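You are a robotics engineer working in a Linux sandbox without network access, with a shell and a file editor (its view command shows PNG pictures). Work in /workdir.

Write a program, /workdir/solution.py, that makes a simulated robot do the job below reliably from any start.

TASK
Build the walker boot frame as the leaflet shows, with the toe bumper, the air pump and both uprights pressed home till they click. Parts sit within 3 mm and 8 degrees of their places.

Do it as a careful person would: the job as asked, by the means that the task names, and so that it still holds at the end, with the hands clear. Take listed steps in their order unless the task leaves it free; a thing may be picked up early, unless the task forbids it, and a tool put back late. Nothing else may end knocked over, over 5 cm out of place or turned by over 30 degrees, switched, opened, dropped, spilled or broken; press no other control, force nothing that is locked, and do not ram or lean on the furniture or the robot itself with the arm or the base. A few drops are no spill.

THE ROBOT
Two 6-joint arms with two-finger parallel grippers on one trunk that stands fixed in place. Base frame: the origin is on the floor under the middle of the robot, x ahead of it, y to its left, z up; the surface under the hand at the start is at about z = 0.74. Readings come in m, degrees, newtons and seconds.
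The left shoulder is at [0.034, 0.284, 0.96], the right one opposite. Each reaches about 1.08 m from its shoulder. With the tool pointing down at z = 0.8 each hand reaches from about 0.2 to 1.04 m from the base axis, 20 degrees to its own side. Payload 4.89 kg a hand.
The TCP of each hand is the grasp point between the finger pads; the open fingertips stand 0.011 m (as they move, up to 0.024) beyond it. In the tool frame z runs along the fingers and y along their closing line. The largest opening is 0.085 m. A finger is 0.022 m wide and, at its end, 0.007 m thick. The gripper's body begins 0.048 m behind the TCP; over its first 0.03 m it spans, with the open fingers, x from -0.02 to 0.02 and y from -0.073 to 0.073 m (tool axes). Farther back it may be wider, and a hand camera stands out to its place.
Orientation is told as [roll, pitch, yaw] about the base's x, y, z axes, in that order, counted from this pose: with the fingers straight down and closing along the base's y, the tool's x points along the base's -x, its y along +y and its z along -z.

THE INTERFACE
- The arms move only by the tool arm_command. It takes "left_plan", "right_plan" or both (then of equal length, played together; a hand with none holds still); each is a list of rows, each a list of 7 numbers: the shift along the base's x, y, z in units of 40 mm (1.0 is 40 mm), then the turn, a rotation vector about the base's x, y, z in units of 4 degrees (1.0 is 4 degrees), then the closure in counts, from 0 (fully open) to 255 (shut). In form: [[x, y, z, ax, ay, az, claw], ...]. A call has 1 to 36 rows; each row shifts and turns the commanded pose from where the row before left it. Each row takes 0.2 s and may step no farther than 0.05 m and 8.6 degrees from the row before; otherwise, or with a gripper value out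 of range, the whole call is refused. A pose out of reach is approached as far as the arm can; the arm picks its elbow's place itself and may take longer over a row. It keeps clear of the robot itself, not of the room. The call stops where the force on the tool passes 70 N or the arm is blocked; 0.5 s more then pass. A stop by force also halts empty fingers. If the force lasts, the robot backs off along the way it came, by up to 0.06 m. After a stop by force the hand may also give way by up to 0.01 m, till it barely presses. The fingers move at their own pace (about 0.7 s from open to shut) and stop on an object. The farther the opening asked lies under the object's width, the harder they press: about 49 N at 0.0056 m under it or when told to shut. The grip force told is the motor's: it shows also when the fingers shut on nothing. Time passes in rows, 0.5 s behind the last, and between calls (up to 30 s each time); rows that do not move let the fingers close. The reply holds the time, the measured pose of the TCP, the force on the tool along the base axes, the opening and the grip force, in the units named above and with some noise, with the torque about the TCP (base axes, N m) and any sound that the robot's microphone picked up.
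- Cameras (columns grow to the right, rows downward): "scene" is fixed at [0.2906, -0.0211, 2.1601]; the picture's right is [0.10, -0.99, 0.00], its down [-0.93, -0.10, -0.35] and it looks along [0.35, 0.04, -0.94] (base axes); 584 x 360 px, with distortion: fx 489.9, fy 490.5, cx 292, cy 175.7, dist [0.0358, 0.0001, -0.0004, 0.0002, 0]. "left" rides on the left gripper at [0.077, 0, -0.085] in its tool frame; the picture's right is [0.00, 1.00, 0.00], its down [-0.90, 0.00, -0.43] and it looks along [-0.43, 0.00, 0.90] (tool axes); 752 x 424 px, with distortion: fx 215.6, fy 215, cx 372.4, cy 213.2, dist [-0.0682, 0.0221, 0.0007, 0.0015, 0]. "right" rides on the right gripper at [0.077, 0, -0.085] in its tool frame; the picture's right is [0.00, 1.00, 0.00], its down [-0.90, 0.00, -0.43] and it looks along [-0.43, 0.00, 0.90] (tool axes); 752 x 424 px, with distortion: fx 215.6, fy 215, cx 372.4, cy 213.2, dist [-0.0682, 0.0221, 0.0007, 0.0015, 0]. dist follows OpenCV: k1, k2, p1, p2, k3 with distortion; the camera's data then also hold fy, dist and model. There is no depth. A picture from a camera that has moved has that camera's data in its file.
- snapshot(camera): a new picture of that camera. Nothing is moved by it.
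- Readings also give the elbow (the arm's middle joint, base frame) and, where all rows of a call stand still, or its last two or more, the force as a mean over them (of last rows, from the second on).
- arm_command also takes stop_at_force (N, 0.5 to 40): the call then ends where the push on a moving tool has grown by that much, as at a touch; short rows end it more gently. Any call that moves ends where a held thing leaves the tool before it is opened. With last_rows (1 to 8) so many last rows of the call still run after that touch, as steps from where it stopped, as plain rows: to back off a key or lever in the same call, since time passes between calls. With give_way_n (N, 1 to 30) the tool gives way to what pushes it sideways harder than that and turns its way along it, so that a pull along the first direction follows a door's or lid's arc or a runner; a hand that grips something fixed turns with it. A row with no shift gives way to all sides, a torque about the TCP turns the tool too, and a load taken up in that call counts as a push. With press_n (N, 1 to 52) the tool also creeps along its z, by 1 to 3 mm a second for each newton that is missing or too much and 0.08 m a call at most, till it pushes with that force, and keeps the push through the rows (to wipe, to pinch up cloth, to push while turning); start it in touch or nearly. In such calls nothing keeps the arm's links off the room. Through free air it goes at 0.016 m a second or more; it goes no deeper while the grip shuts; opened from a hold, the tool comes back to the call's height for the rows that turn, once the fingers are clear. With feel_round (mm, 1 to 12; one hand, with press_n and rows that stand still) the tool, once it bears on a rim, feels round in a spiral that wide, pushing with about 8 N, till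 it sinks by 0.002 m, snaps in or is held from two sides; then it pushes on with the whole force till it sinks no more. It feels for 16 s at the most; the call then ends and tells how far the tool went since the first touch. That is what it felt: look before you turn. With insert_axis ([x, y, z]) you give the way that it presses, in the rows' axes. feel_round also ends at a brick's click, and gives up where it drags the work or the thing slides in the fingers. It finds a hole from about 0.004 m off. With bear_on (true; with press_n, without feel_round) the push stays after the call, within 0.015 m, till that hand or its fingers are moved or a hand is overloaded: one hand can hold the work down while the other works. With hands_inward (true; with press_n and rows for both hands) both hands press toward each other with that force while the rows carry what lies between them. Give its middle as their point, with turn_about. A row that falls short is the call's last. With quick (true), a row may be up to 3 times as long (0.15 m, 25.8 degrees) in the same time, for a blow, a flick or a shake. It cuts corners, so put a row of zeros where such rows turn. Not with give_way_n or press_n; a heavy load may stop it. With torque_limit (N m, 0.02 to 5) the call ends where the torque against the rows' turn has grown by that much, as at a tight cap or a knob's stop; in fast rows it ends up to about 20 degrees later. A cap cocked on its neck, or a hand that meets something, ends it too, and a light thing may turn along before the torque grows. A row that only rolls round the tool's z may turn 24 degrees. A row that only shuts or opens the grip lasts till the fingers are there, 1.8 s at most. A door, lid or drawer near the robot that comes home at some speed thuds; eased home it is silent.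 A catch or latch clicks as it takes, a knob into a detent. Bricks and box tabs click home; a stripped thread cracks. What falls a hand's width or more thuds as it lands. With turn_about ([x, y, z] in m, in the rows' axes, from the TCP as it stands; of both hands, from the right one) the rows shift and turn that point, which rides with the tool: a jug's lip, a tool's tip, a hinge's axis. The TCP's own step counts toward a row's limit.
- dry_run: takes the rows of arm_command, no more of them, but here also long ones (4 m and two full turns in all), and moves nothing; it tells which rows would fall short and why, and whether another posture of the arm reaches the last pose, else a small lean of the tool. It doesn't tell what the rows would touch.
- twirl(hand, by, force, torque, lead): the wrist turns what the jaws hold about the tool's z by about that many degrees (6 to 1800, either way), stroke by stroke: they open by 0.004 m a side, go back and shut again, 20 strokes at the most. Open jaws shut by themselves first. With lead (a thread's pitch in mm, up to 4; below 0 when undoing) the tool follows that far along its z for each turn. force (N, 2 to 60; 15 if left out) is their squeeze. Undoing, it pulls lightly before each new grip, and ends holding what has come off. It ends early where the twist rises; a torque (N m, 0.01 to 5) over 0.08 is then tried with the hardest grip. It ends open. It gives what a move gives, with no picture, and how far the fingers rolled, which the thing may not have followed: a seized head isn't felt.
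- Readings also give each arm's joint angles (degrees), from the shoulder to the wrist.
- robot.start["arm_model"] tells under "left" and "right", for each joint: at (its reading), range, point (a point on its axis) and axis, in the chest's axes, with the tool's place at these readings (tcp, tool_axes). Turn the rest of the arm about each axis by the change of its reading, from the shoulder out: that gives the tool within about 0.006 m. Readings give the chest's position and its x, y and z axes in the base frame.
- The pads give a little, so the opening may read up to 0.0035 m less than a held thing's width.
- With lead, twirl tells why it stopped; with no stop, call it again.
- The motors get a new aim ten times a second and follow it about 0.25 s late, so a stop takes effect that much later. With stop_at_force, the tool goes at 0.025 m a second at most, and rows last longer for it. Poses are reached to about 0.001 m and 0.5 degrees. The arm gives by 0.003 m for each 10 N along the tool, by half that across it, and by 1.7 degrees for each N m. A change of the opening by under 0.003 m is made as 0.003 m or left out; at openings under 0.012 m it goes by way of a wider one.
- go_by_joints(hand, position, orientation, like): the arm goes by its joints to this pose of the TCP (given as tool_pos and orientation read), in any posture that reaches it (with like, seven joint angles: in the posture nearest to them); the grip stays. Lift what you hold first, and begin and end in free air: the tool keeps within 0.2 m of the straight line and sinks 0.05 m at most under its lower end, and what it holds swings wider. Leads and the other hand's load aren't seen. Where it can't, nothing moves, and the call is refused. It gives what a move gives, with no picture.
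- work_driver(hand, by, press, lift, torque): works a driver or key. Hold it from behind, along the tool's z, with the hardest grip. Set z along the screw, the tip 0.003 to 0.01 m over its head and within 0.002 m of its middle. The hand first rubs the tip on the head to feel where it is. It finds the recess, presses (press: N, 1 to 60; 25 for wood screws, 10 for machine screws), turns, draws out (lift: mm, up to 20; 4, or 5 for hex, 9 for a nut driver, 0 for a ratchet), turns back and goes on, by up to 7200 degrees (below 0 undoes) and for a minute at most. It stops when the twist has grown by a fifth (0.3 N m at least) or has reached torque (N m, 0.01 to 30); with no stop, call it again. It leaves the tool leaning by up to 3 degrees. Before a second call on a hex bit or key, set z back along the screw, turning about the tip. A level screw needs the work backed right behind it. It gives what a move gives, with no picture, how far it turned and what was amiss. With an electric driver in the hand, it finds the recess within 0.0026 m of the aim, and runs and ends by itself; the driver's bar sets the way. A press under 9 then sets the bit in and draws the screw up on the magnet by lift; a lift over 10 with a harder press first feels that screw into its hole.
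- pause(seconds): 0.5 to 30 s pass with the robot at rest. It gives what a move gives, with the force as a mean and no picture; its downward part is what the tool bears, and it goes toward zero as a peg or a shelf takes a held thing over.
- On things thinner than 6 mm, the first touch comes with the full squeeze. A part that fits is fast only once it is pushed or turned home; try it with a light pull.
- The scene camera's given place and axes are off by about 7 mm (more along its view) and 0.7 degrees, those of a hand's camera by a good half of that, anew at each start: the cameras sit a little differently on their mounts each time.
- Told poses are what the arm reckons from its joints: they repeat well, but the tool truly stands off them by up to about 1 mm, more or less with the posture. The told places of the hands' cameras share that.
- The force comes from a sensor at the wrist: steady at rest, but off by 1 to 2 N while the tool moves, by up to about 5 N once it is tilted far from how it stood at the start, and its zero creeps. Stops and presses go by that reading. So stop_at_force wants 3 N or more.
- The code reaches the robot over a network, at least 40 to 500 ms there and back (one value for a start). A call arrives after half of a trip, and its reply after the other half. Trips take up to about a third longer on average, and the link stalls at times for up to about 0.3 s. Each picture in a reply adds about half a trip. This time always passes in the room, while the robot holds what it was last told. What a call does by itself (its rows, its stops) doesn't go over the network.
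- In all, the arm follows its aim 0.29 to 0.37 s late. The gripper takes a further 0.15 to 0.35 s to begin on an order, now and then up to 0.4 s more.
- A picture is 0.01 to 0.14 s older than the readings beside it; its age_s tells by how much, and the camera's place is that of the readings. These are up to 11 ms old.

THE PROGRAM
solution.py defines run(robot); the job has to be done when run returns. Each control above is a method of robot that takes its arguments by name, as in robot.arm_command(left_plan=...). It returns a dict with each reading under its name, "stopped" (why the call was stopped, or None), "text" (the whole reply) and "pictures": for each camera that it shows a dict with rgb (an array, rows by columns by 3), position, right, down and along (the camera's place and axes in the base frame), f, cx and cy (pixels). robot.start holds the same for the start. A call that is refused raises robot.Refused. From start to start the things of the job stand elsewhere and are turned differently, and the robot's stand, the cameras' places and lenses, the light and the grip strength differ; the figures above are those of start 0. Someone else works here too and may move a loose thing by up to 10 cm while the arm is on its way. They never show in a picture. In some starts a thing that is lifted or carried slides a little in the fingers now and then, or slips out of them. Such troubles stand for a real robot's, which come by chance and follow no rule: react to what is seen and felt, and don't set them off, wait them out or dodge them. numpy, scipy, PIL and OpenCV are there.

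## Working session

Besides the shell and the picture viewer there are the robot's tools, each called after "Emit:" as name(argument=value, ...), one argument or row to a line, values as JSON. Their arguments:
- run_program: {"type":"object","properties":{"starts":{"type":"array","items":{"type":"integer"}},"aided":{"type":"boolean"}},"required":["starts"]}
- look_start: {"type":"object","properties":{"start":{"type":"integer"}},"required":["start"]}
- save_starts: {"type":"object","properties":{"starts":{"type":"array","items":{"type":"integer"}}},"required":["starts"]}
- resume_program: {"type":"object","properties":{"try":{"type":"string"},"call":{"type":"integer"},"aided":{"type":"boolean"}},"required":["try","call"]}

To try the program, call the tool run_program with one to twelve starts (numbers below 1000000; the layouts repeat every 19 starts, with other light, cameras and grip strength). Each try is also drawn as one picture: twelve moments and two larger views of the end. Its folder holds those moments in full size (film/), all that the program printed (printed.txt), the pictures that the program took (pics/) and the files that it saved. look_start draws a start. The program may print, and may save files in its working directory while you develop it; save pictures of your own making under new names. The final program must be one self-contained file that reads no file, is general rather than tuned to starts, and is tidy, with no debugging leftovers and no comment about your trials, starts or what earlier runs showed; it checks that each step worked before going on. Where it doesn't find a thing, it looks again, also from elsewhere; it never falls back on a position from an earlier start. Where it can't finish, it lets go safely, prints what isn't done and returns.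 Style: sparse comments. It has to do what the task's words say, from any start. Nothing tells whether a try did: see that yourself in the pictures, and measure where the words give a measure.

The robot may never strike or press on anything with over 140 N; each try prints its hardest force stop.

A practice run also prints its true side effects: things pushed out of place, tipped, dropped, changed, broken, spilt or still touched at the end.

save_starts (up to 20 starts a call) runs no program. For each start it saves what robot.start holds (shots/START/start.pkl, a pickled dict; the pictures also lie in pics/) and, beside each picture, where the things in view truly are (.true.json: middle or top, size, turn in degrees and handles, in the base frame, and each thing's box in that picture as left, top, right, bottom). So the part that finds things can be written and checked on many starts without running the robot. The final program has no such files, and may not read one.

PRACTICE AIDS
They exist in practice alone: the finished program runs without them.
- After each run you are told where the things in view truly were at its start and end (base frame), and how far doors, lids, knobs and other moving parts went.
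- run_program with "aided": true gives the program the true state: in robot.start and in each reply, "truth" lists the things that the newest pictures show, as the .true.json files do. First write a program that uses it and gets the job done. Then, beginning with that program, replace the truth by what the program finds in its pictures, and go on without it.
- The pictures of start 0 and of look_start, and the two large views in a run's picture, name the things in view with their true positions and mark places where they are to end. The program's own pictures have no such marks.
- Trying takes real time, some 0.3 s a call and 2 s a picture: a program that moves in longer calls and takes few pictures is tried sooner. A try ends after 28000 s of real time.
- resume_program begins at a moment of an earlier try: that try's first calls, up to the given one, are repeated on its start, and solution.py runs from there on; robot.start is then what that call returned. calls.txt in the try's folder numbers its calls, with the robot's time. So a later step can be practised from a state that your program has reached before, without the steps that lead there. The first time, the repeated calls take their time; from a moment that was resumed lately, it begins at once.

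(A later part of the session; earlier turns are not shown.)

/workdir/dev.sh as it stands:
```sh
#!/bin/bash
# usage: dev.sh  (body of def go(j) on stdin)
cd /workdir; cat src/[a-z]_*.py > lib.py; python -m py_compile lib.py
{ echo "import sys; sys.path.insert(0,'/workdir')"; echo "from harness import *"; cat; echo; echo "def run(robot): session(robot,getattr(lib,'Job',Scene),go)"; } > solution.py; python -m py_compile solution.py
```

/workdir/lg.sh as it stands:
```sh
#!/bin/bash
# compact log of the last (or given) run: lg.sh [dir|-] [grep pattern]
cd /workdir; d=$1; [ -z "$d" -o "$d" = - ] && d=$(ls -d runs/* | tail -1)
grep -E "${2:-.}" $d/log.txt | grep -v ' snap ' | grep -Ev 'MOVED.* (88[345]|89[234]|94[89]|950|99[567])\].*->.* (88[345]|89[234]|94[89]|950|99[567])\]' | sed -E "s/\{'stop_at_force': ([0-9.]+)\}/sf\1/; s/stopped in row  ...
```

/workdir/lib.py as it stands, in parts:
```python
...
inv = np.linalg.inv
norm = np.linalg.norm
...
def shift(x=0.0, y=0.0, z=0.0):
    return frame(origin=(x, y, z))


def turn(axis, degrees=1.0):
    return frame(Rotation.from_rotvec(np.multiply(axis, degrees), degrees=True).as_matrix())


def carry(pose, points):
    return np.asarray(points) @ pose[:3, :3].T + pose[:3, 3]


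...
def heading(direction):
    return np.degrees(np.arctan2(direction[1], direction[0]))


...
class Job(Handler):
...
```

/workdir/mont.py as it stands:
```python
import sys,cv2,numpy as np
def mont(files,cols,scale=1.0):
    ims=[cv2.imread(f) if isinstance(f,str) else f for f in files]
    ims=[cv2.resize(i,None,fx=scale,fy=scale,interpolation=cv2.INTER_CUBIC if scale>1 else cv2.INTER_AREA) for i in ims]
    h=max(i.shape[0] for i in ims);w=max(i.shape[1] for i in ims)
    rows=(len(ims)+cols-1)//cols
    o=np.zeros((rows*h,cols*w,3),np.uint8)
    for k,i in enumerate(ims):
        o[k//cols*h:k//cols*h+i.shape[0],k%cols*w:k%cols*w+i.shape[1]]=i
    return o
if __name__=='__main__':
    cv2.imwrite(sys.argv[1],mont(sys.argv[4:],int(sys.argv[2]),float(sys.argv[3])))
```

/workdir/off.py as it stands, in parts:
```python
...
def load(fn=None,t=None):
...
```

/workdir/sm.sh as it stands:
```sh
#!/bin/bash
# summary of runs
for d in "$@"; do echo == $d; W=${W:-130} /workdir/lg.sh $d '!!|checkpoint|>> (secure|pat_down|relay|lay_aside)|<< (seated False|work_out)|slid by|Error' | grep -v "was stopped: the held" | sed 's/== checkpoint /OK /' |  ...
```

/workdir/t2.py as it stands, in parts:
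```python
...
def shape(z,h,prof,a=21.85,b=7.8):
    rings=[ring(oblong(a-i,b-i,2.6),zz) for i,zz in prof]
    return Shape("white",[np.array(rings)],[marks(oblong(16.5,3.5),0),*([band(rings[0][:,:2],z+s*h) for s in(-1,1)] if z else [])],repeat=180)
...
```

```bash
cd /workdir && cat > chk.py <<'E'
"""End states (mm; order: shell insole green yellow red wide narrow tip wide narrow tip bumper pump upright upright)."""
import sys,numpy as np
from lib import *
import pickle
class R: start=pickle.load(open('shots/0/start.pkl','rb'))
j=Job(R); seat={p.name:carry(p.seat,p.shape.middle) for p in j.steps}
names='insole green yellow red wide narrow tip wide narrow tip bumper pump upright upright'.split()
for line in open(sys.argv[1]):
    n,rest=line.split(':'); V=np.array([v.split() for v in rest.split(';')],float); S=V[0]
    d=V[11,:2]-V[12,:2]; yaw=heading(d); T=inv(shift(S[0],S[1],740)@turn(Z,yaw)); out=[]; used=set()
    for k,v in zip(names,V[1:]):
        c=carry(T,v[:3]); name=min((m for m in seat if k in m),key=lambda m:norm(seat[m]-c)); used.add(name)
        e=c-seat[name]; a=0 if k=='pump' else (v[3]-yaw+90)%180-90 if k in('wide','narrow','tip','upright') else v[3]-yaw
        out.append((norm(e),abs(a),name,e))
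    w=max(out,key=lambda o:o[0]); print(n,len(used),'seats; worst %.1f mm'%w[0],w[2],w[3].round(1),'worst turn %.1f'%max(o[1] for o in out))
E
cat > e047.txt <<'E'
1046: 895 81 787 -78;896 75 776 -78;885 123 784 -79;883 137 793 -79;880 151 802 -78;826 114 884 -78;945 139 949 -78;826 113 996 -78;945 139 884 102;826 114 949 102;945 139 996 102;926 -63 790 -78;864 224 817 0;826 114 893 -78;945 139 893 -78
1047: 894 81 787 -78;895 74 776 -78;884 124 784 -78;882 137 793 -78;879 150 802 -78;824 114 884 -78;944 140 949 103;825 113 996 103;944 140 884 -78;825 113 949 103;944 139 996 102;926 -63 790 -78;863 225 817 0;825 114 892 -78;944 140 893 -78
1048: 905 80 787 -78;906 73 776 -78;895 123 784 -78;893 135 793 -78;890 148 802 -78;836 113 884 -78;955 138 949 102;954 137 996 102;955 138 884 103;836 112 949 -78;836 112 996 102;936 -65 790 -78;874 223 817 0;955 138 893 -78;836 112 892 -78
1049: 895 82 787 -77;898 75 776 -77;886 124 784 -77;883 137 793 -77;880 150 802 -77;945 141 884 103;826 114 949 103;944 140 996 103;826 113 884 -77;945 141 949 -77;826 113 996 103;929 -62 790 -78;862 224 817 0;944 141 893 -77;825 113 892 -77
1050: 896 80 787 -79;896 73 776 -79;887 123 784 -79;884 136 793 -79;881 149 802 -79;826 113 884 -79;827 114 949 101;946 137 996 101;946 137 884 -79;946 137 949 101;827 113 996 -79;924 -65 790 -78;867 224 817 0;827 114 893 -79;946 138 893 -79
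1051: 895 81 787 -78;896 74 776 -78;886 123 784 -78;883 137 793 -78;880 149 802 -78;825 113 884 -78;945 139 949 102;946 139 996 102;945 140 884 103;825 113 949 102;826 113 996 -78;926 -63 790 -78;864 224 817 0;826 114 893 -78;945 139 893 -78
1052: 895 80 787 -78;897 74 776 -78;886 122 784 -78;884 136 793 -78;881 148 802 -78;826 113 884 -78;944 138 949 102;826 112 996 102;945 138 884 -78;825 112 949 102;945 138 996 102;926 -64 790 -78;865 223 817 0;826 113 893 -78;945 138 893 -78
1053: 896 82 787 -78;896 75 776 -78;886 124 784 -78;883 138 793 -78;881 150 802 -78;946 140 884 102;826 114 949 102;827 114 996 -78;827 114 884 -78;946 140 949 102;946 140 996 102;926 -63 790 -78;865 225 817 0;826 114 892 -78;945 140 893 -78
1054: 895 81 787 -77;896 75 776 -77;885 124 784 -77;883 137 793 -78;880 150 802 -77;825 114 884 -77;825 114 949 -78;826 113 996 -77;945 140 884 103;944 140 949 103;944 140 996 103;927 -63 790 -77;863 224 817 0;825 113 893 -78;944 140 893 -78
1055: 896 80 787 -78;897 73 776 -78;886 122 784 -78;884 136 793 -78;881 148 802 -78;827 112 884 -78;826 112 949 -78;946 137 996 102;946 137 884 -78;946 138 949 102;826 112 996 -78;926 -65 790 -78;866 223 817 0;826 113 893 -78;946 138 893 -78
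E
python chk.py e047.txt; python - <<'E'
import cv2,glob,numpy as np
ims=[cv2.imread(sorted(glob.glob(d+'/film/*.png'))[-1]) for d in sorted(glob.glob('/workdir/runs/047*'))]
print(ims[0].shape, cv2.imread('/workdir/runs/047_start1046/film.png').shape)
E
```

```text
1046 14 seats; worst 1.4 mm green wedge [ 1.  -0.9 -0.5] worst turn 1.2
1047 14 seats; worst 1.2 mm near tip [ 1.   0.4 -0.5] worst turn 0.7
1048 14 seats; worst 2.0 mm far tip [ 1.6 -1.1 -0.5] worst turn 0.9
1049 14 seats; worst 1.9 mm insole [1.4 1.3 0. ] worst turn 1.2
1050 14 seats; worst 1.8 mm near wide guide [ 1.1 -1.3 -0.5] worst turn 0.8
1051 14 seats; worst 1.6 mm far tip [ 1.1  1.1 -0.5] worst turn 0.8
1052 14 seats; worst 1.5 mm near narrow guide [ 1.1 -0.8 -0.5] worst turn 0.0
1053 14 seats; worst 1.8 mm near upright [ 1.2 -0.9 -1. ] worst turn 0.0
1054 14 seats; worst 1.1 mm near tip [ 0.7  0.6 -0.5] worst turn 0.6
1055 14 seats; worst 1.8 mm near narrow guide [ 1.4 -1.  -0.5] worst turn 0.2
(400, 640, 3) (1000, 1280, 3)
```

View /workdir/runs/047_start1046/film.png

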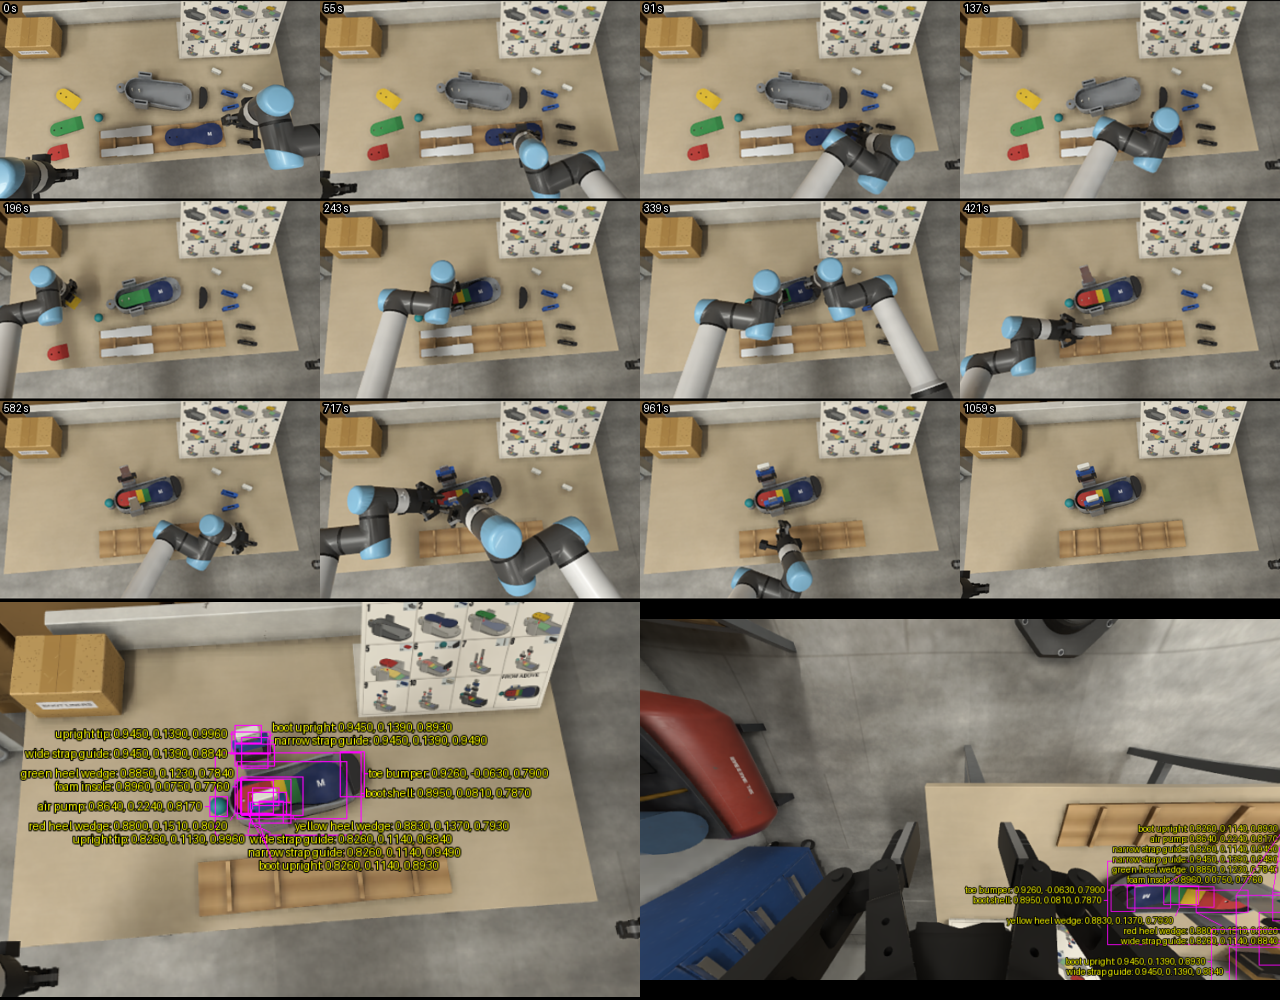

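```bash
cd /workdir && { cat drop2.txt; echo "SEED=3; P=.7; LAST='insole'; N=lambda p: int(p.name=='insole')"; } | ./dev.sh && tail -4 solution.py
```

```text
    save(j,''); log('END'); j.finish(); print('missing',[p.name for p in j.steps if not p.placed])
SEED=3; P=.7; LAST='insole'; N=lambda p: int(p.name=='insole')

def run(robot): session(robot,getattr(lib,'Job',Scene),go)
```

Emit:
run_program(
  starts=[1056,1057,1058,1059,1060,1061,1062,1063,1064,1040],
  aided=true,
)

```text
start 1056: the program ran to its end; ended at 436 s after 164 calls; force stops 0; side effects: none; picture: runs/048_start1056/film.png
truly, at the start (base frame, m): boot shell middle [0.895, 0.081, 0.787], turned -91.0 degrees; foam insole middle [0.736, -0.07, 0.762], turned -87.0 degrees; green heel wedge middle [0.805, 0.454, 0.744], turned -70.0 degrees; yellow heel wedge middle [0.942, 0.407, 0.744], turned -86.0 degrees; red heel wedge middle [0.675, 0.401, 0.744], turned -80.0 degrees; wide strap guide middle [0.7, -0.28, 0.754], turned -105.0 degrees; narrow strap guide middle [0.823, -0.299, 0.754], turned -115.0 degrees; upright tip middle [0.954, -0.266, 0.752], turned -88.0 degrees; wide strap guide middle [0.847, -0.203, 0.754], turned -88.0 degrees; narrow strap guide middle [0.894, -0.281, 0.754], turned -82.0 degrees; upright tip middle [0.958, -0.39, 0.752], turned -96.0 degrees; toe bumper middle [0.928, -0.192, 0.758], turned -69.0 degrees; air pump middle [0.988, 0.288, 0.757], turned -80.0 degrees; boot upright middle [0.685, 0.209, 0.761], turned 3.0 degrees; boot upright middle [0.761, 0.212, 0.761], turned 3.0 degrees; boot parts board middle [0.73, 0.063, 0.749], turned -87.0 degrees
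truly, at the end (base frame, m): boot shell middle [0.895, 0.081, 0.788], turned -78.0 degrees; foam insole middle [0.886, 0.054, 0.798], turned -88.0 degrees; green heel wedge middle [0.805, 0.454, 0.744], turned -70.0 degrees; yellow heel wedge middle [0.942, 0.407, 0.744], turned -86.0 degrees; red heel wedge middle [0.675, 0.401, 0.744], turned -80.0 degrees; wide strap guide middle [0.7, -0.28, 0.754], turned -105.0 degrees; narrow strap guide middle [0.823, -0.299, 0.754], turned -115.0 degrees; upright tip middle [0.954, -0.266, 0.752], turned -88.0 degrees; wide strap guide middle [0.847, -0.203, 0.754], turned -88.0 degrees; narrow strap guide middle [0.894, -0.281, 0.754], turned -82.0 degrees; upright tip middle [0.958, -0.39, 0.752], turned -96.0 degrees; toe bumper middle [0.928, -0.192, 0.758], turned -69.0 degrees; air pump middle [0.988, 0.288, 0.757], turned -80.0 degrees; boot upright middle [0.685, 0.209, 0.761], turned 3.0 degrees; boot upright middle [0.761, 0.212, 0.761], turned 3.0 degrees
STOPPED the insole could not be put in its place
missing ['insole', 'green wedge', 'yellow wedge', 'red wedge', 'pump', 'bumper', 'far upright', 'near upright', 'far wide guide', 'near wide guide', 'far narrow guide', 'near narrow guide', 'far tip', 'near tip']

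start 1057: the program ran to its end; ended at 279 s after 118 calls; force stops 0; side effects: none; picture: runs/048_start1057/film.png
truly, at the start (base frame, m): boot shell middle [0.937, 0.058, 0.787], turned -95.0 degrees; foam insole middle [0.719, -0.097, 0.762], turned -90.0 degrees; green heel wedge middle [0.788, 0.461, 0.744], turned -98.0 degrees; yellow heel wedge middle [0.896, 0.475, 0.744], turned -87.0 degrees; red heel wedge middle [0.682, 0.438, 0.744], turned -71.0 degrees; wide strap guide middle [0.706, -0.288, 0.754], turned -105.0 degrees; narrow strap guide middle [0.813, -0.238, 0.754], turned -97.0 degrees; upright tip middle [0.998, -0.167, 0.752], turned -115.0 degrees; wide strap guide middle [0.767, -0.292, 0.754], turned -86.0 degrees; narrow strap guide middle [0.863, -0.285, 0.754], turned -98.0 degrees; upright tip middle [0.962, -0.34, 0.752], turned -83.0 degrees; toe bumper middle [0.845, -0.147, 0.758], turned -87.0 degrees; air pump middle [0.905, 0.326, 0.757], turned -96.0 degrees; boot upright middle [0.683, 0.184, 0.761], turned 0.0 degrees; boot upright middle [0.759, 0.184, 0.761], turned 0.0 degrees; boot parts board middle [0.72, 0.036, 0.749], turned -90.0 degrees
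truly, at the end (base frame, m): boot shell middle [0.895, 0.081, 0.788], turned -78.0 degrees; foam insole middle [0.897, 0.074, 0.776], turned -78.0 degrees; green heel wedge middle [0.788, 0.461, 0.744], turned -98.0 degrees; yellow heel wedge middle [0.896, 0.475, 0.744], turned -87.0 degrees; red heel wedge middle [0.682, 0.438, 0.744], turned -71.0 degrees; wide strap guide middle [0.706, -0.288, 0.754], turned -105.0 degrees; narrow strap guide middle [0.813, -0.238, 0.754], turned -97.0 degrees; upright tip middle [0.998, -0.167, 0.752], turned -115.0 degrees; wide strap guide middle [0.767, -0.292, 0.754], turned -86.0 degrees; narrow strap guide middle [0.863, -0.285, 0.754], turned -98.0 degrees; upright tip middle [0.962, -0.34, 0.752], turned -83.0 degrees; toe bumper middle [0.845, -0.147, 0.758], turned -87.0 degrees; air pump middle [0.905, 0.326, 0.757], turned -96.0 degrees; boot upright middle [0.683, 0.184, 0.761], turned 0.0 degrees; boot upright middle [0.759, 0.184, 0.761], turned 0.0 degrees; boot parts board middle [0.72, 0.036, 0.749], turned -90.0 degrees

start 1058: the program ran to its end; ended at 210 s after 106 calls; force stops 0; side effects: none; picture: runs/048_start1058/film.png
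truly, at the start (base frame, m): boot shell middle [0.871, 0.034, 0.787], turned -92.0 degrees; foam insole middle [0.706, -0.09, 0.762], turned -91.0 degrees; green heel wedge middle [0.799, 0.454, 0.744], turned -104.0 degrees; yellow heel wedge middle [1.021, 0.315, 0.744], turned -66.0 degrees; red heel wedge middle [0.686, 0.412, 0.744], turned -112.0 degrees; wide strap guide middle [0.706, -0.293, 0.754], turned -94.0 degrees; narrow strap guide middle [0.831, -0.299, 0.754], turned -88.0 degrees; upright tip middle [0.94, -0.265, 0.752], turned -90.0 degrees; wide strap guide middle [0.749, -0.329, 0.754], turned -85.0 degrees; narrow strap guide middle [0.891, -0.262, 0.754], turned -112.0 degrees; upright tip middle [0.934, -0.343, 0.752], turned -108.0 degrees; toe bumper middle [0.869, -0.177, 0.758], turned -94.0 degrees; air pump middle [1.015, 0.161, 0.757], turned -93.0 degrees; boot upright middle [0.674, 0.191, 0.761], turned -1.0 degrees; boot upright middle [0.75, 0.19, 0.761], turned -1.0 degrees; boot parts board middle [0.709, 0.043, 0.749], turned -91.0 degrees
truly, at the end (base frame, m): boot shell middle [0.895, 0.08, 0.788], turned -78.0 degrees; foam insole middle [0.896, 0.074, 0.776], turned -78.0 degrees; green heel wedge middle [0.799, 0.454, 0.744], turned -104.0 degrees; yellow heel wedge middle [1.021, 0.315, 0.744], turned -66.0 degrees; red heel wedge middle [0.686, 0.412, 0.744], turned -112.0 degrees; wide strap guide middle [0.706, -0.293, 0.754], turned -94.0 degrees; narrow strap guide middle [0.831, -0.299, 0.754], turned -88.0 degrees; upright tip middle [0.94, -0.265, 0.752], turned -90.0 degrees; wide strap guide middle [0.749, -0.329, 0.754], turned -85.0 degrees; narrow strap guide middle [0.891, -0.262, 0.754],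 turned -112.0 degrees; upright tip middle [0.934, -0.343, 0.752], turned -108.0 degrees; toe bumper middle [0.869, -0.177, 0.758], turned -94.0 degrees; air pump middle [1.015, 0.161, 0.757], turned -93.0 degrees; boot upright middle [0.674, 0.191, 0.761], turned -1.0 degrees; boot upright middle [0.751, 0.19, 0.761], turned -2.0 degrees; boot parts board middle [0.709, 0.043, 0.749], turned -91.0 degrees

start 1059: the program ran to its end; ended at 257 s after 109 calls; force stops 0; side effects: none; picture: runs/048_start1059/film.png
truly, at the start (base frame, m): boot shell middle [0.932, 0.047, 0.787], turned -82.0 degrees; foam insole middle [0.72, -0.071, 0.762], turned -86.0 degrees; green heel wedge middle [0.787, 0.434, 0.744], turned -80.0 degrees; yellow heel wedge middle [0.928, 0.328, 0.744], turned -78.0 degrees; red heel wedge middle [0.692, 0.463, 0.744], turned -87.0 degrees; wide strap guide middle [0.695, -0.348, 0.754], turned -99.0 degrees; narrow strap guide middle [0.791, -0.275, 0.754], turned -85.0 degrees; upright tip middle [0.851, -0.311, 0.752], turned -89.0 degrees; wide strap guide middle [0.748, -0.268, 0.754], turned -90.0 degrees; narrow strap guide middle [0.983, -0.345, 0.754], turned -100.0 degrees; upright tip middle [0.952, -0.266, 0.752], turned -125.0 degrees; toe bumper middle [0.904, -0.174, 0.758], turned -82.0 degrees; air pump middle [0.839, 0.29, 0.757], turned -103.0 degrees; boot upright middle [0.664, 0.206, 0.761], turned 4.0 degrees; boot upright middle [0.74, 0.211, 0.761], turned 4.0 degrees; boot parts board middle [0.711, 0.061, 0.749], turned -86.0 degrees
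truly, at the end (base frame, m): boot shell middle [0.896, 0.081, 0.787], turned -78.0 degrees; foam insole middle [0.898, 0.075, 0.776], turned -78.0 degrees; green heel wedge middle [0.787, 0.434, 0.744], turned -80.0 degrees; yellow heel wedge middle [0.928, 0.328, 0.744], turned -78.0 degrees; red heel wedge middle [0.692, 0.463, 0.744], turned -87.0 degrees; wide strap guide middle [0.695, -0.348, 0.754], turned -99.0 degrees; narrow strap guide middle [0.791, -0.275, 0.754], turned -85.0 degrees; upright tip middle [0.851, -0.311, 0.752], turned -89.0 degrees; wide strap guide middle [0.748, -0.268, 0.754], turned -90.0 degrees; narrow strap guide middle [0.983, -0.345, 0.754], turned -100.0 degrees; upright tip middle [0.952, -0.266, 0.752], turned -125.0 degrees; toe bumper middle [0.904, -0.174, 0.758], turned -82.0 degrees; air pump middle [0.839, 0.29, 0.757], turned -103.0 degrees; boot upright middle [0.664, 0.206, 0.761], turned 4.0 degrees; boot upright middle [0.74, 0.211, 0.761], turned 4.0 degrees; boot parts board middle [0.712, 0.061, 0.749], turned -86.0 degrees

start 1060: the program ran to its end; ended at 445 s after 223 calls; force stops 0; side effects: none; picture: runs/048_start1060/film.png
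truly, at the start (base frame, m): boot shell middle [0.927, 0.085, 0.787], turned -84.0 degrees; foam insole middle [0.735, -0.102, 0.762], turned -84.0 degrees; green heel wedge middle [0.787, 0.417, 0.744], turned -80.0 degrees; yellow heel wedge middle [0.909, 0.411, 0.744], turned -101.0 degrees; red heel wedge middle [0.694, 0.456, 0.744], turned -98.0 degrees; wide strap guide middle [0.691, -0.329, 0.754], turned -106.0 degrees; narrow strap guide middle [0.809, -0.305, 0.754], turned -103.0 degrees; upright tip middle [0.996, -0.21, 0.752], turned -103.0 degrees; wide strap guide middle [0.748, -0.356, 0.754], turned -78.0 degrees; narrow strap guide middle [0.864, -0.331, 0.754], turned -82.0 degrees; upright tip middle [0.929, -0.297, 0.752], turned -127.0 degrees; toe bumper middle [0.917, -0.184, 0.758], turned -93.0 degrees; air pump middle [0.966, 0.297, 0.757], turned -86.0 degrees; boot upright middle [0.669, 0.173, 0.761], turned 6.0 degrees; boot upright middle [0.744, 0.181, 0.761], turned 6.0 degrees; boot parts board middle [0.721, 0.03, 0.749], turned -84.0 degrees
truly, at the end (base frame, m): boot shell middle [0.895, 0.081, 0.788], turned -78.0 degrees; foam insole middle [0.896, 0.074, 0.776], turned -78.0 degrees; green heel wedge middle [0.787, 0.417, 0.744], turned -80.0 degrees; yellow heel wedge middle [0.909, 0.411, 0.744], turned -101.0 degrees; red heel wedge middle [0.694, 0.456, 0.744], turned -98.0 degrees; wide strap guide middle [0.691, -0.329, 0.754], turned -106.0 degrees; narrow strap guide middle [0.809, -0.305, 0.754], turned -103.0 degrees; upright tip middle [0.996, -0.21, 0.752], turned -103.0 degrees; wide strap guide middle [0.748, -0.356, 0.754], turned -78.0 degrees; narrow strap guide middle [0.864, -0.331, 0.754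], turned -82.0 degrees; upright tip middle [0.929, -0.297, 0.752], turned -127.0 degrees; toe bumper middle [0.917, -0.184, 0.758], turned -93.0 degrees; air pump middle [0.966, 0.297, 0.757], turned -86.0 degrees; boot upright middle [0.669, 0.174, 0.761], turned 6.0 degrees; boot upright middle [0.744, 0.181, 0.761], turned 6.0 degrees; boot parts board middle [0.721, 0.031, 0.749], turned -84.0 degrees

start 1061: the program ran to its end; ended at 169 s after 78 calls; force stops 0; side effects: none; picture: runs/048_start1061/film.png
truly, at the start (base frame, m): boot shell middle [0.938, 0.084, 0.787], turned -92.0 degrees; foam insole middle [0.736, -0.114, 0.762], turned -91.0 degrees; green heel wedge middle [0.8, 0.406, 0.744], turned -73.0 degrees; yellow heel wedge middle [0.975, 0.44, 0.744], turned -110.0 degrees; red heel wedge middle [0.691, 0.468, 0.744], turned -93.0 degrees; wide strap guide middle [0.675, -0.343, 0.754], turned -86.0 degrees; narrow strap guide middle [0.81, -0.32, 0.754], turned -64.0 degrees; upright tip middle [0.944, -0.226, 0.752], turned -79.0 degrees; wide strap guide middle [0.654, -0.241, 0.754], turned -87.0 degrees; narrow strap guide middle [0.861, -0.35, 0.754], turned -83.0 degrees; upright tip middle [0.854, -0.247, 0.752], turned -73.0 degrees; toe bumper middle [0.87, -0.149, 0.758], turned -121.0 degrees; air pump middle [0.906, 0.301, 0.757], turned -71.0 degrees; boot upright middle [0.702, 0.167, 0.761], turned -1.0 degrees; boot upright middle [0.778, 0.166, 0.761], turned -1.0 degrees; boot parts board middle [0.738, 0.019, 0.749], turned -91.0 degrees
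truly, at the end (base frame, m): boot shell middle [0.904, 0.081, 0.788], turned -78.0 degrees; foam insole middle [0.906, 0.074, 0.776], turned -78.0 degrees; green heel wedge middle [0.8, 0.406, 0.744], turned -73.0 degrees; yellow heel wedge middle [0.975, 0.44, 0.744], turned -110.0 degrees; red heel wedge middle [0.691, 0.468, 0.744], turned -93.0 degrees; wide strap guide middle [0.675, -0.343, 0.754], turned -86.0 degrees; narrow strap guide middle [0.81, -0.32, 0.754], turned -64.0 degrees; upright tip middle [0.944, -0.226, 0.752], turned -79.0 degrees; wide strap guide middle [0.654, -0.241, 0.754], turned -87.0 degrees; narrow strap guide middle [0.861, -0.35, 0.754], turned -83.0 degrees; upright tip middle [0.854, -0.247, 0.752], turned -73.0 degrees; toe bumper middle [0.87, -0.149, 0.758], turned -121.0 degrees; air pump middle [0.906, 0.301, 0.757], turned -71.0 degrees; boot upright middle [0.702, 0.167, 0.761], turned -1.0 degrees; boot upright middle [0.778, 0.166, 0.761], turned -1.0 degrees; boot parts board middle [0.738, 0.019, 0.749], turned -91.0 degrees

start 1062: the program ran to its end; ended at 273 s after 124 calls; force stops 0; side effects: none; picture: runs/048_start1062/film.png
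truly, at the start (base frame, m): boot shell middle [0.925, 0.034, 0.787], turned -94.0 degrees; foam insole middle [0.729, -0.084, 0.762], turned -86.0 degrees; green heel wedge middle [0.784, 0.439, 0.744], turned -96.0 degrees; yellow heel wedge middle [0.937, 0.461, 0.744], turned -125.0 degrees; red heel wedge middle [0.688, 0.436, 0.744], turned -104.0 degrees; wide strap guide middle [0.715, -0.351, 0.754], turned -86.0 degrees; narrow strap guide middle [0.827, -0.258, 0.754], turned -104.0 degrees; upright tip middle [1.017, -0.269, 0.752], turned -75.0 degrees; wide strap guide middle [0.756, -0.347, 0.754], turned -79.0 degrees; narrow strap guide middle [0.88, -0.315, 0.754], turned -102.0 degrees; upright tip middle [0.974, -0.363, 0.752], turned -101.0 degrees; toe bumper middle [0.925, -0.177, 0.758], turned -98.0 degrees; air pump middle [0.862, 0.296, 0.757], turned -78.0 degrees; boot upright middle [0.671, 0.193, 0.761], turned 4.0 degrees; boot upright middle [0.747, 0.198, 0.761], turned 4.0 degrees
truly, at the end (base frame, m): boot shell middle [0.895, 0.082, 0.787], turned -78.0 degrees; foam insole middle [0.897, 0.075, 0.776], turned -78.0 degrees; green heel wedge middle [0.784, 0.439, 0.744], turned -96.0 degrees; yellow heel wedge middle [0.937, 0.461, 0.744], turned -125.0 degrees; red heel wedge middle [0.688, 0.436, 0.744], turned -104.0 degrees; wide strap guide middle [0.715, -0.351, 0.754], turned -86.0 degrees; narrow strap guide middle [0.827, -0.258, 0.754], turned -104.0 degrees; upright tip middle [1.017, -0.269, 0.752], turned -75.0 degrees; wide strap guide middle [0.756, -0.347, 0.754], turned -79.0 degrees; narrow strap guide middle [0.88, -0.315, 0.754], turned -102.0 degrees; upright tip middle [0.974, -0.363, 0.752],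 turned -101.0 degrees; toe bumper middle [0.925, -0.177, 0.758], turned -98.0 degrees; air pump middle [0.862, 0.296, 0.757], turned -78.0 degrees; boot upright middle [0.671, 0.193, 0.761], turned 4.0 degrees; boot upright middle [0.747, 0.198, 0.761], turned 4.0 degrees; boot parts board middle [0.719, 0.048, 0.749], turned -86.0 degrees

start 1063: the program ran to its end; ended at 168 s after 77 calls; force stops 0; side effects: none; picture: runs/048_start1063/film.png
truly, at the start (base frame, m): boot shell middle [0.863, 0.067, 0.787], turned -89.0 degrees; foam insole middle [0.705, -0.075, 0.762], turned -89.0 degrees; green heel wedge middle [0.82, 0.439, 0.744], turned -90.0 degrees; yellow heel wedge middle [0.936, 0.333, 0.744], turned -58.0 degrees; red heel wedge middle [0.711, 0.42, 0.744], turned -70.0 degrees; wide strap guide middle [0.695, -0.318, 0.754], turned -96.0 degrees; narrow strap guide middle [0.82, -0.346, 0.754], turned -100.0 degrees; upright tip middle [0.933, -0.273, 0.752], turned -65.0 degrees; wide strap guide middle [0.773, -0.327, 0.754], turned -85.0 degrees; narrow strap guide middle [0.885, -0.342, 0.754], turned -100.0 degrees; upright tip middle [0.943, -0.394, 0.752], turned -109.0 degrees; toe bumper middle [0.839, -0.219, 0.758], turned -120.0 degrees; air pump middle [1.036, 0.307, 0.757], turned -60.0 degrees; boot upright middle [0.662, 0.205, 0.761], turned 1.0 degrees; boot upright middle [0.738, 0.206, 0.761], turned 1.0 degrees; boot parts board middle [0.702, 0.058, 0.749], turned -89.0 degrees
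truly, at the end (base frame, m): boot shell middle [0.894, 0.08, 0.788], turned -78.0 degrees; foam insole middle [0.896, 0.073, 0.776], turned -78.0 degrees; green heel wedge middle [0.82, 0.439, 0.744], turned -90.0 degrees; yellow heel wedge middle [0.936, 0.333, 0.744], turned -58.0 degrees; red heel wedge middle [0.711, 0.42, 0.744], turned -70.0 degrees; wide strap guide middle [0.695, -0.318, 0.754], turned -96.0 degrees; narrow strap guide middle [0.82, -0.346, 0.754], turned -100.0 degrees; upright tip middle [0.933, -0.273, 0.752], turned -65.0 degrees; wide strap guide middle [0.773, -0.327, 0.754], turned -85.0 degrees; narrow strap guide middle [0.885, -0.342, 0.754], turned -100.0 degrees; upright tip middle [0.943, -0.394, 0.752], turned -109.0 degrees; toe bumper middle [0.839, -0.219, 0.758], turned -120.0 degrees; air pump middle [1.036, 0.307, 0.757], turned -60.0 degrees; boot upright middle [0.662, 0.205, 0.761], turned 1.0 degrees; boot upright middle [0.738, 0.206, 0.761], turned 1.0 degrees; boot parts board middle [0.702, 0.058, 0.749], turned -89.0 degrees

start 1064: the program ran to its end; ended at 470 s after 204 calls; force stops 0; side effects: none; picture: runs/048_start1064/film.png
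truly, at the start (base frame, m): boot shell middle [0.902, 0.089, 0.787], turned -94.0 degrees; foam insole middle [0.726, -0.091, 0.762], turned -91.0 degrees; green heel wedge middle [0.802, 0.469, 0.744], turned -98.0 degrees; yellow heel wedge middle [0.906, 0.406, 0.744], turned -115.0 degrees; red heel wedge middle [0.688, 0.439, 0.744], turned -67.0 degrees; wide strap guide middle [0.683, -0.346, 0.754], turned -108.0 degrees; narrow strap guide middle [0.793, -0.314, 0.754], turned -74.0 degrees; upright tip middle [0.961, -0.21, 0.752], turned -101.0 degrees; wide strap guide middle [0.74, -0.333, 0.754], turned -92.0 degrees; narrow strap guide middle [0.852, -0.345, 0.754], turned -102.0 degrees; upright tip middle [0.932, -0.364, 0.752], turned -125.0 degrees; toe bumper middle [0.884, -0.169, 0.758], turned -96.0 degrees; air pump middle [1.047, 0.268, 0.757], turned -98.0 degrees; boot upright middle [0.695, 0.19, 0.761], turned -1.0 degrees; boot upright middle [0.771, 0.188, 0.761], turned -1.0 degrees; boot parts board middle [0.73, 0.042, 0.749], turned -91.0 degrees
truly, at the end (base frame, m): boot shell middle [0.895, 0.081, 0.788], turned -78.0 degrees; foam insole middle [0.897, 0.075, 0.776], turned -78.0 degrees; green heel wedge middle [0.802, 0.469, 0.744], turned -98.0 degrees; yellow heel wedge middle [0.906, 0.406, 0.744], turned -115.0 degrees; red heel wedge middle [0.688, 0.439, 0.744], turned -67.0 degrees; wide strap guide middle [0.683, -0.346, 0.754], turned -108.0 degrees; narrow strap guide middle [0.793, -0.314, 0.754], turned -74.0 degrees; upright tip middle [0.961, -0.21, 0.752], turned -101.0 degrees; wide strap guide middle [0.74, -0.333, 0.754], turned -92.0 degrees; narrow strap guide middle [0.852, -0.345, 0.754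], turned -102.0 degrees; upright tip middle [0.932, -0.364, 0.752], turned -125.0 degrees; toe bumper middle [0.884, -0.169, 0.758], turned -96.0 degrees; air pump middle [1.047, 0.268, 0.757], turned -98.0 degrees; boot upright middle [0.695, 0.191, 0.761], turned -1.0 degrees; boot upright middle [0.771, 0.192, 0.761], turned -1.0 degrees; boot parts board middle [0.729, 0.042, 0.749], turned -91.0 degrees

start 1040: the program ran to its end; ended at 158 s after 77 calls; force stops 0; side effects: none; picture: runs/048_start1040/film.png
truly, at the start (base frame, m): boot shell middle [0.932, 0.047, 0.787], turned -82.0 degrees; foam insole middle [0.72, -0.071, 0.762], turned -86.0 degrees; green heel wedge middle [0.787, 0.434, 0.744], turned -80.0 degrees; yellow heel wedge middle [0.928, 0.328, 0.744], turned -78.0 degrees; red heel wedge middle [0.692, 0.463, 0.744], turned -87.0 degrees; wide strap guide middle [0.695, -0.348, 0.754], turned -99.0 degrees; narrow strap guide middle [0.791, -0.275, 0.754], turned -85.0 degrees; upright tip middle [0.851, -0.311, 0.752], turned -89.0 degrees; wide strap guide middle [0.748, -0.268, 0.754], turned -90.0 degrees; narrow strap guide middle [0.983, -0.345, 0.754], turned -100.0 degrees; upright tip middle [0.952, -0.266, 0.752], turned -125.0 degrees; toe bumper middle [0.904, -0.174, 0.758], turned -82.0 degrees; air pump middle [0.839, 0.29, 0.757], turned -103.0 degrees; boot upright middle [0.664, 0.206, 0.761], turned 4.0 degrees; boot upright middle [0.74, 0.211, 0.761], turned 4.0 degrees; boot parts board middle [0.711, 0.061, 0.749], turned -86.0 degrees
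truly, at the end (base frame, m): boot shell middle [0.895, 0.081, 0.788], turned -78.0 degrees; foam insole middle [0.896, 0.074, 0.776], turned -78.0 degrees; green heel wedge middle [0.787, 0.434, 0.744], turned -80.0 degrees; yellow heel wedge middle [0.928, 0.328, 0.744], turned -78.0 degrees; red heel wedge middle [0.692, 0.463, 0.744], turned -87.0 degrees; wide strap guide middle [0.695, -0.348, 0.754], turned -99.0 degrees; narrow strap guide middle [0.791, -0.275, 0.754], turned -85.0 degrees; upright tip middle [0.851, -0.311, 0.752], turned -89.0 degrees; wide strap guide middle [0.748, -0.268, 0.754], turned -90.0 degrees; narrow strap guide middle [0.983, -0.345, 0.754], turned -100.0 degrees; upright tip middle [0.952, -0.266, 0.752], turned -125.0 degrees; toe bumper middle [0.904, -0.174, 0.758], turned -82.0 degrees; air pump middle [0.839, 0.29, 0.757], turned -103.0 degrees; boot upright middle [0.664, 0.206, 0.761], turned 4.0 degrees; boot upright middle [0.74, 0.211, 0.761], turned 4.0 degrees; boot parts board middle [0.711, 0.062, 0.749], turned -86.0 degrees
```

```bash
cd /workdir; N=14 W=150 ./sm.sh runs/048_start1056 runs/048_start1060 runs/048_start1064; for d in runs/048*; do echo $d $(grep -c 'DROP' $d/log.txt) $(grep -c 'Trouble' $d/log.txt); done
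```

```text
== runs/048_start1056
>> secure shell
OK shell call 56
!! DROP at [857.8 145.4 871.1][0.2 -0.2 -79.8]
<< seated False
<< work_out [881.6 154.9 807.5][-13.8 7.7 -88.5] sup0.77 n1198
>> relay insole 
!! Trouble: there is no way to take the insole.
<< seated False
<< work_out [881.6 154.9 807.4][-13.8 7.6 -88.5] sup0.75 n1209
>> relay insole 
!! Trouble: there is no way to take the insole.
<< seated False
<< work_out [881.7 155.0 807.4][-13.9 7.6 -88.5] sup0.76 n1209
>> relay insole 
== runs/048_start1060
>> secure shell
OK shell call 56
!! DROP at [777.0 54.2 869.1][0.1 -0.1 -82.5]
<< work_out [784.0 49.1 754.5][-17.7 0.3 -83.6] sup0.81 n1333
>> relay insole 
 slid by [-1.5 0.4 14.5 0.2 2.7 -0.4]
!! Trouble: the insole is not in the fingers.
<< work_out [791.3 49.9 752.1][-18.7 -0.8 -87.2] sup0.82 n1266
>> relay insole 
 slid by [-1.8 -0.8 18.7 -0.7 3.2 0.8]
!! Trouble: the insole is not in the fingers.
<< work_out [792.9 48.0 751.5][-19.1 -1.1 -88.0] sup0.80 n1331
>> relay insole 
 slid by [-2.4 0.4 15.0 0.1 3.2 -0.4]
== runs/048_start1064
!! Trouble: the shell is not where it was.
>> secure shell
OK shell call 65
!! DROP at [780.5 60.4 871.8][0 0 -87.0]
<< work_out [787.3 61.1 755.3][-18.6 0.6 -89.7] sup0.79 n1246
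>> relay insole 
 slid by [-1.6 -0.6 16.3 -0.6 2.5 0.7]
!! Trouble: the insole is not in the fingers.
<< work_out [796.7 61.0 751.1][-19.9 -1.2 -93.2] sup0.79 n1379
>> relay insole 
 slid by [-4.0 -0.4 18.1 0.2 4.9 0.5]
!! Trouble: the insole is not in the fingers.
<< work_out [794.2 60.4 753.1][-20.3 -0.7 -93.5] sup0.79 n1277
>> relay insole 
runs/048_start1040 0 0
runs/048_start1056 1 5
runs/048_start1057 1 2
runs/048_start1058 1 1
runs/048_start1059 1 1
runs/048_start1060 1 5
runs/048_start1061 0 0
runs/048_start1062 1 1
runs/048_start1063 0 0
runs/048_start1064 1 5
```

```bash
cd /workdir && export OMP_NUM_THREADS=1; W=170 ./lg.sh runs/048_start1060 '>> pick|!!|work_out|truth held|truth AT foam|fit\[(grip|SLID)|c[0-9]+ .* g[1-9]|n3 \[0' | sed -n 4,60p; W=170 ./lg.sh runs/048_start1056 'fit\[' | tail -8; python - <<'E'
import cv2,glob,numpy as np
from mont import mont
ims=[]
for d,k in (('048_start1056',(-2,-3,-4)),):
    fs=sorted(glob.glob('runs/'+d+'/pics/*.png'),key=lambda f:int(f.split('/')[-1].split('_')[0]))
    for i in k: ims.append(cv2.imread(fs[i])[:330,150:600])
cv2.imwrite('v/a.png',mont(ims,3))
E
```

```text
#51 t124.8 L n4 [-36.1 -12.3 2.7][-0 -0 7] c222 -> [826.1 112.8 842.4] F[0.3 0.5 -4.0] w19.2 g32.2 
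#52 t125.7 L n1 [0 0.0 -3.0] c222 -> [825.9 113.3 839.6] F[0.4 0 -4.0] w19.2 g32.4 
#53 t127.4 L n3 [0 0.0 0] c138 -> [826.3 113.2 839.4] F[0.2 0 0.5] w39.5 g0.0 
>> pick left insole [97.0 0 21.6][180.0 0 180.0] 
#62 t137.9 L n3 [0 0.0 0] c96 -> [734.7 -97.3 780.4] F[0.4 0.1 2.6] w54.5 g1.8 LEFT-TOOL 
#63 t139.2 L n3 [0 0.0 0] c96 -> [734.7 -97.3 780.4] F[0.1 -0.1 0.8] w54.5 g2.5 
#64 t140.5 L n3 [0 0.0 0] c96 -> [734.7 -97.3 780.4] F[0.1 0 0.3] w54.5 g2.4 
#65 t141.4 L n1 [0 0.0 25.0] c96 -> [734.7 -97.0 805.0] F[-0.2 0.3 -1.0] w54.5 g3.0 
 truth held foam insole in tool [-4.5 0.3 18.3] mine [-4.0 0 17.8] yaw-84.0 tilt0
 fit[grip] insole v[66] sup0.80 n126 tinge1.00 d[0.66 0.11 1.34 0 0.01 -0.12 -0.04] [725.3 0.1 782.2][0.1 0 -84.5]
#67 t143.3 L n5 [55.2 54.2 87.1][0 0 2] c96 -> [789.7 -42.5 892.0] F[-0.2 0.1 -0.1] w54.5 g2.6 
!! DROP at [777.0 54.2 869.1][0.1 -0.1 -82.5]
#68 t145.0 L n3 [0 0.0 0] c39 -> [789.6 -42.7 892.3] F[0 0.1 0.4] w72.0 g0.0 {'heard': 'thud'} 
#69 t146.7 L n3 [0 0.0 0] c96 -> [789.6 -42.7 892.3] F[0 0.2 0.1] w52.7 g0.0 
!! Trouble: the left arm was stopped: the held thing left the tool.
 truth AT foam insole [796.0 -50.0 758.0] -83/17
#72 t149.4 L n3 [0 0.0 0] c48 -> [789.8 -42.8 922.4] F[-0.5 -0.2 -0.1] w68.8 g0.0 
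>> work_out insole 
<< work_out [784.0 49.1 754.5][-17.7 0.3 -83.6] sup0.81 n1333
>> pick right insole [116.3 0 23.8][180.0 -45.0 180.0] 
#93 t196.3 R n3 [0 0.0 0] c100 -> [803.1 -64.4 776.6] F[0.6 0.8 0.8] w54.5 g5.7 
#94 t197.6 R n3 [0 0.0 0] c100 -> [803.1 -64.4 776.6] F[0.8 0.8 0.5] w54.5 g5.6 
#95 t198.5 R n1 [0 0.0 25.0] c100 -> [804.2 -64.4 801.4] F[0.6 0.7 -0.4] w54.5 g4.9 
 truth held foam insole in tool [0.5 -0.8 27.6] mine [-3.9 0 24.6] yaw-83.0 tilt18
 fit[grip] insole v[96] sup0.37 n127 tinge1.00 d[3.36 0.57 0.58 0.17 -0.41 -0.45 -0.03] [783.9 51.7 780.0][-17.2 -0.1 -82.9]
 fit[SLID] insole v[96] sup0.81 n133 tinge1.00 d[-5.08 -0.18 10.12 0.05 3.09 0.01 -0.08] [780.6 58.6 773.0][-17.2 2.9 -83.8]
!! Trouble: the insole is not in the fingers.
#97 t199.6 R n1 [0 0.0 30.0] c100 -> [803.2 -64.3 831.5] F[0.5 0.4 -0.6] w54.5 g5.7 
 truth held foam insole in tool [-0.7 -0.3 27.2] mine [-4.8 0.4 39.3] yaw-83.0 tilt18
#99 t201.5 R n3 [0 0.0 0] c42 -> [803.2 -64.1 831.7] F[0.8 0.8 -0.2] w71.5 g0.0 
>> work_out insole 
<< work_out [791.3 49.9 752.1][-18.7 -0.8 -87.2] sup0.82 n1266
>> pick right insole [116.3 0 23.8][180.0 -45.0 180.0] 
#121 t251.6 R n3 [0 0.0 0] c100 -> [803.7 -64.2 776.0] F[0.1 0.6 0.8] w54.0 g6.7 
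#122 t252.9 R n3 [0 0.0 0] c100 -> [803.7 -64.2 775.9] F[0.2 0.9 0.4] w54.0 g6.0 
#123 t253.8 R n1 [0 0.0 25.0] c100 -> [803.6 -65.0 801.2] F[0.1 0.9 -0.7] w54.0 g6.3 
 truth held foam insole in tool [0.5 -0.9 27.0] mine [-3.0 0 24.3] yaw-87.0 tilt19
 fit[grip] insole v[124] sup0.50 n133 tinge1.00 d[3.09 -1.21 0.98 -0.36 0.14 0.57 -0.11] [790.7 52.0 778.5][-19.0 -1.2 -87.4]
 fit[SLID] insole v[124] sup0.81 n133 tinge1.00 d[-5.19 0.34 13.91 -0.31 3.04 0.19 -0.06] [787.8 61.3 768.2][-19.0 1.5 -88.8]
!! Trouble: the insole is not in the fingers.
#125 t254.9 R n1 [0 0.0 30.0] c100 -> [803.7 -64.9 830.8] F[0.7 0.5 -0.6] w54.0 g6.0 
 truth held foam insole in tool [0 -0.1 27.7] mine [-4.2 -0.7 43.2] yaw-87.0 tilt19
#127 t256.7 R n3 [0 0.0 0] c57 -> [803.7 -64.8 830.9] F[0.3 0.5 0] w66.0 g0.0 
>> work_out insole 
<< work_out [792.9 48.0 751.5][-19.1 -1.1 -88.0] sup0.80 n1331
>> pick right insole [116.3 0 23.8][180.0 -45.0 180.0] 
#149 t306.7 R n3 [0 0.0 0] c100 -> [803.9 -66.4 776.8] F[0.5 0.9 1.2] w54.8 g6.6 
#150 t307.9 R n3 [0 0.0 0] c100 -> [803.9 -66.4 776.7] F[0.8 0.3 1.4] w54.5 g5.8 
#151 t308.8 R n1 [0 0.0 25.0] c100 -> [804.2 -66.6 801.1] F[0.4 1.0 -0.7] w54.5 g5.5 
 truth held foam insole in tool [0.4 -1.4 28.5] mine [-3.1 0 25.3] yaw-88.0 tilt19
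 fit[grip] insole v[152] sup0.35 n128 tinge1.00 d[2.67 0.61 0.44 0.10 -0.07 -0.35 -0.04] [792.0 50.5 776.5][-19.1 -1.6 -87.3]
 fit[SLID] insole v[152] sup0.80 n133 tinge1.00 d[-5.35 -0.20 10.73 0.05 3.30 -0.01 -0.08] [788.9 57.6 769.2][-19.1 1.6 -88.3]
!! Trouble: the insole is not in the fingers.
#153 t309.9 R n1 [0 0.0 30.0] c100 -> [804.1 -66.3 831.0] F[0.7 1.2 -0.6] w54.5 g5.4 
 truth held foam insole in tool [-0.1 -0.9 28.1] mine [-4.8 0.4 40.5] yaw-88.0 tilt19
#155 t311.8 R n3 [0 0.0 0] c42 -> [804.0 -66.2 831.0] F[0.5 1.1 0] w71.2 g0.1 
 truth AT foam insole [796.0 -53.0 758.0] -86/18
 fit[seated] insole v[147, 149, 151, 153] sup0.13 n846 tinge0.54 d[0.80 0.03 -1.00 0.06 -0.24 0 0] [875.3 173.2 770.4][0.1 -0.1 -78.0]
 fit[refresh] pump v[155] sup0.87 n64 tinge1.00 d[0.93 0.21 -0.02 0 0 0.01 0] [987.6 288.9 740.0][0 0 0.4]
 fit[refresh] bumper v[155] sup0.99 n94 tinge1.00 d[-0.33 0.23 -1.46 -0.03 -0.02 -0.05 0] [926.5 -192.2 738.5][0 0 -69.6]
 fit[refresh] far upright v[155] sup0.98 n172 tinge1.00 d[-0.25 0.09 -2.32 -0.15 0 0.04 0] [765.1 107.0 759.0][0 0.2 92.3]
 fit[refresh] far wide guide v[155] sup0.86 n127 tinge0.90 d[-3.36 0.77 -1.01 0.07 -0.03 0.60 0] [845.2 -202.5 739.0][0 -0.1 91.8]
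 fit[refresh] far narrow guide v[155] sup0.93 n124 tinge0.93 d[-3.53 0.54 -0.95 -0.04 -0.10 0.57 0] [820.8 -297.7 739.1][-0.1 0 65.0]
 fit[refresh] far narrow guide v[155] sup0.96 n104 tinge0.59 d[-3.37 1.00 -1.14 0.04 -0.04 0.24 0] [891.7 -280.3 738.9][0 0 98.0]
 fit[measure_board] board v[155, 157, 159, 161, 163] sup0.80 n722 tinge0.89 d[-0.19 -0.55 -0.19 0 -0.02 -0.02 0] [728.3 63.9 738.8][0.1 0 -87.7]
```

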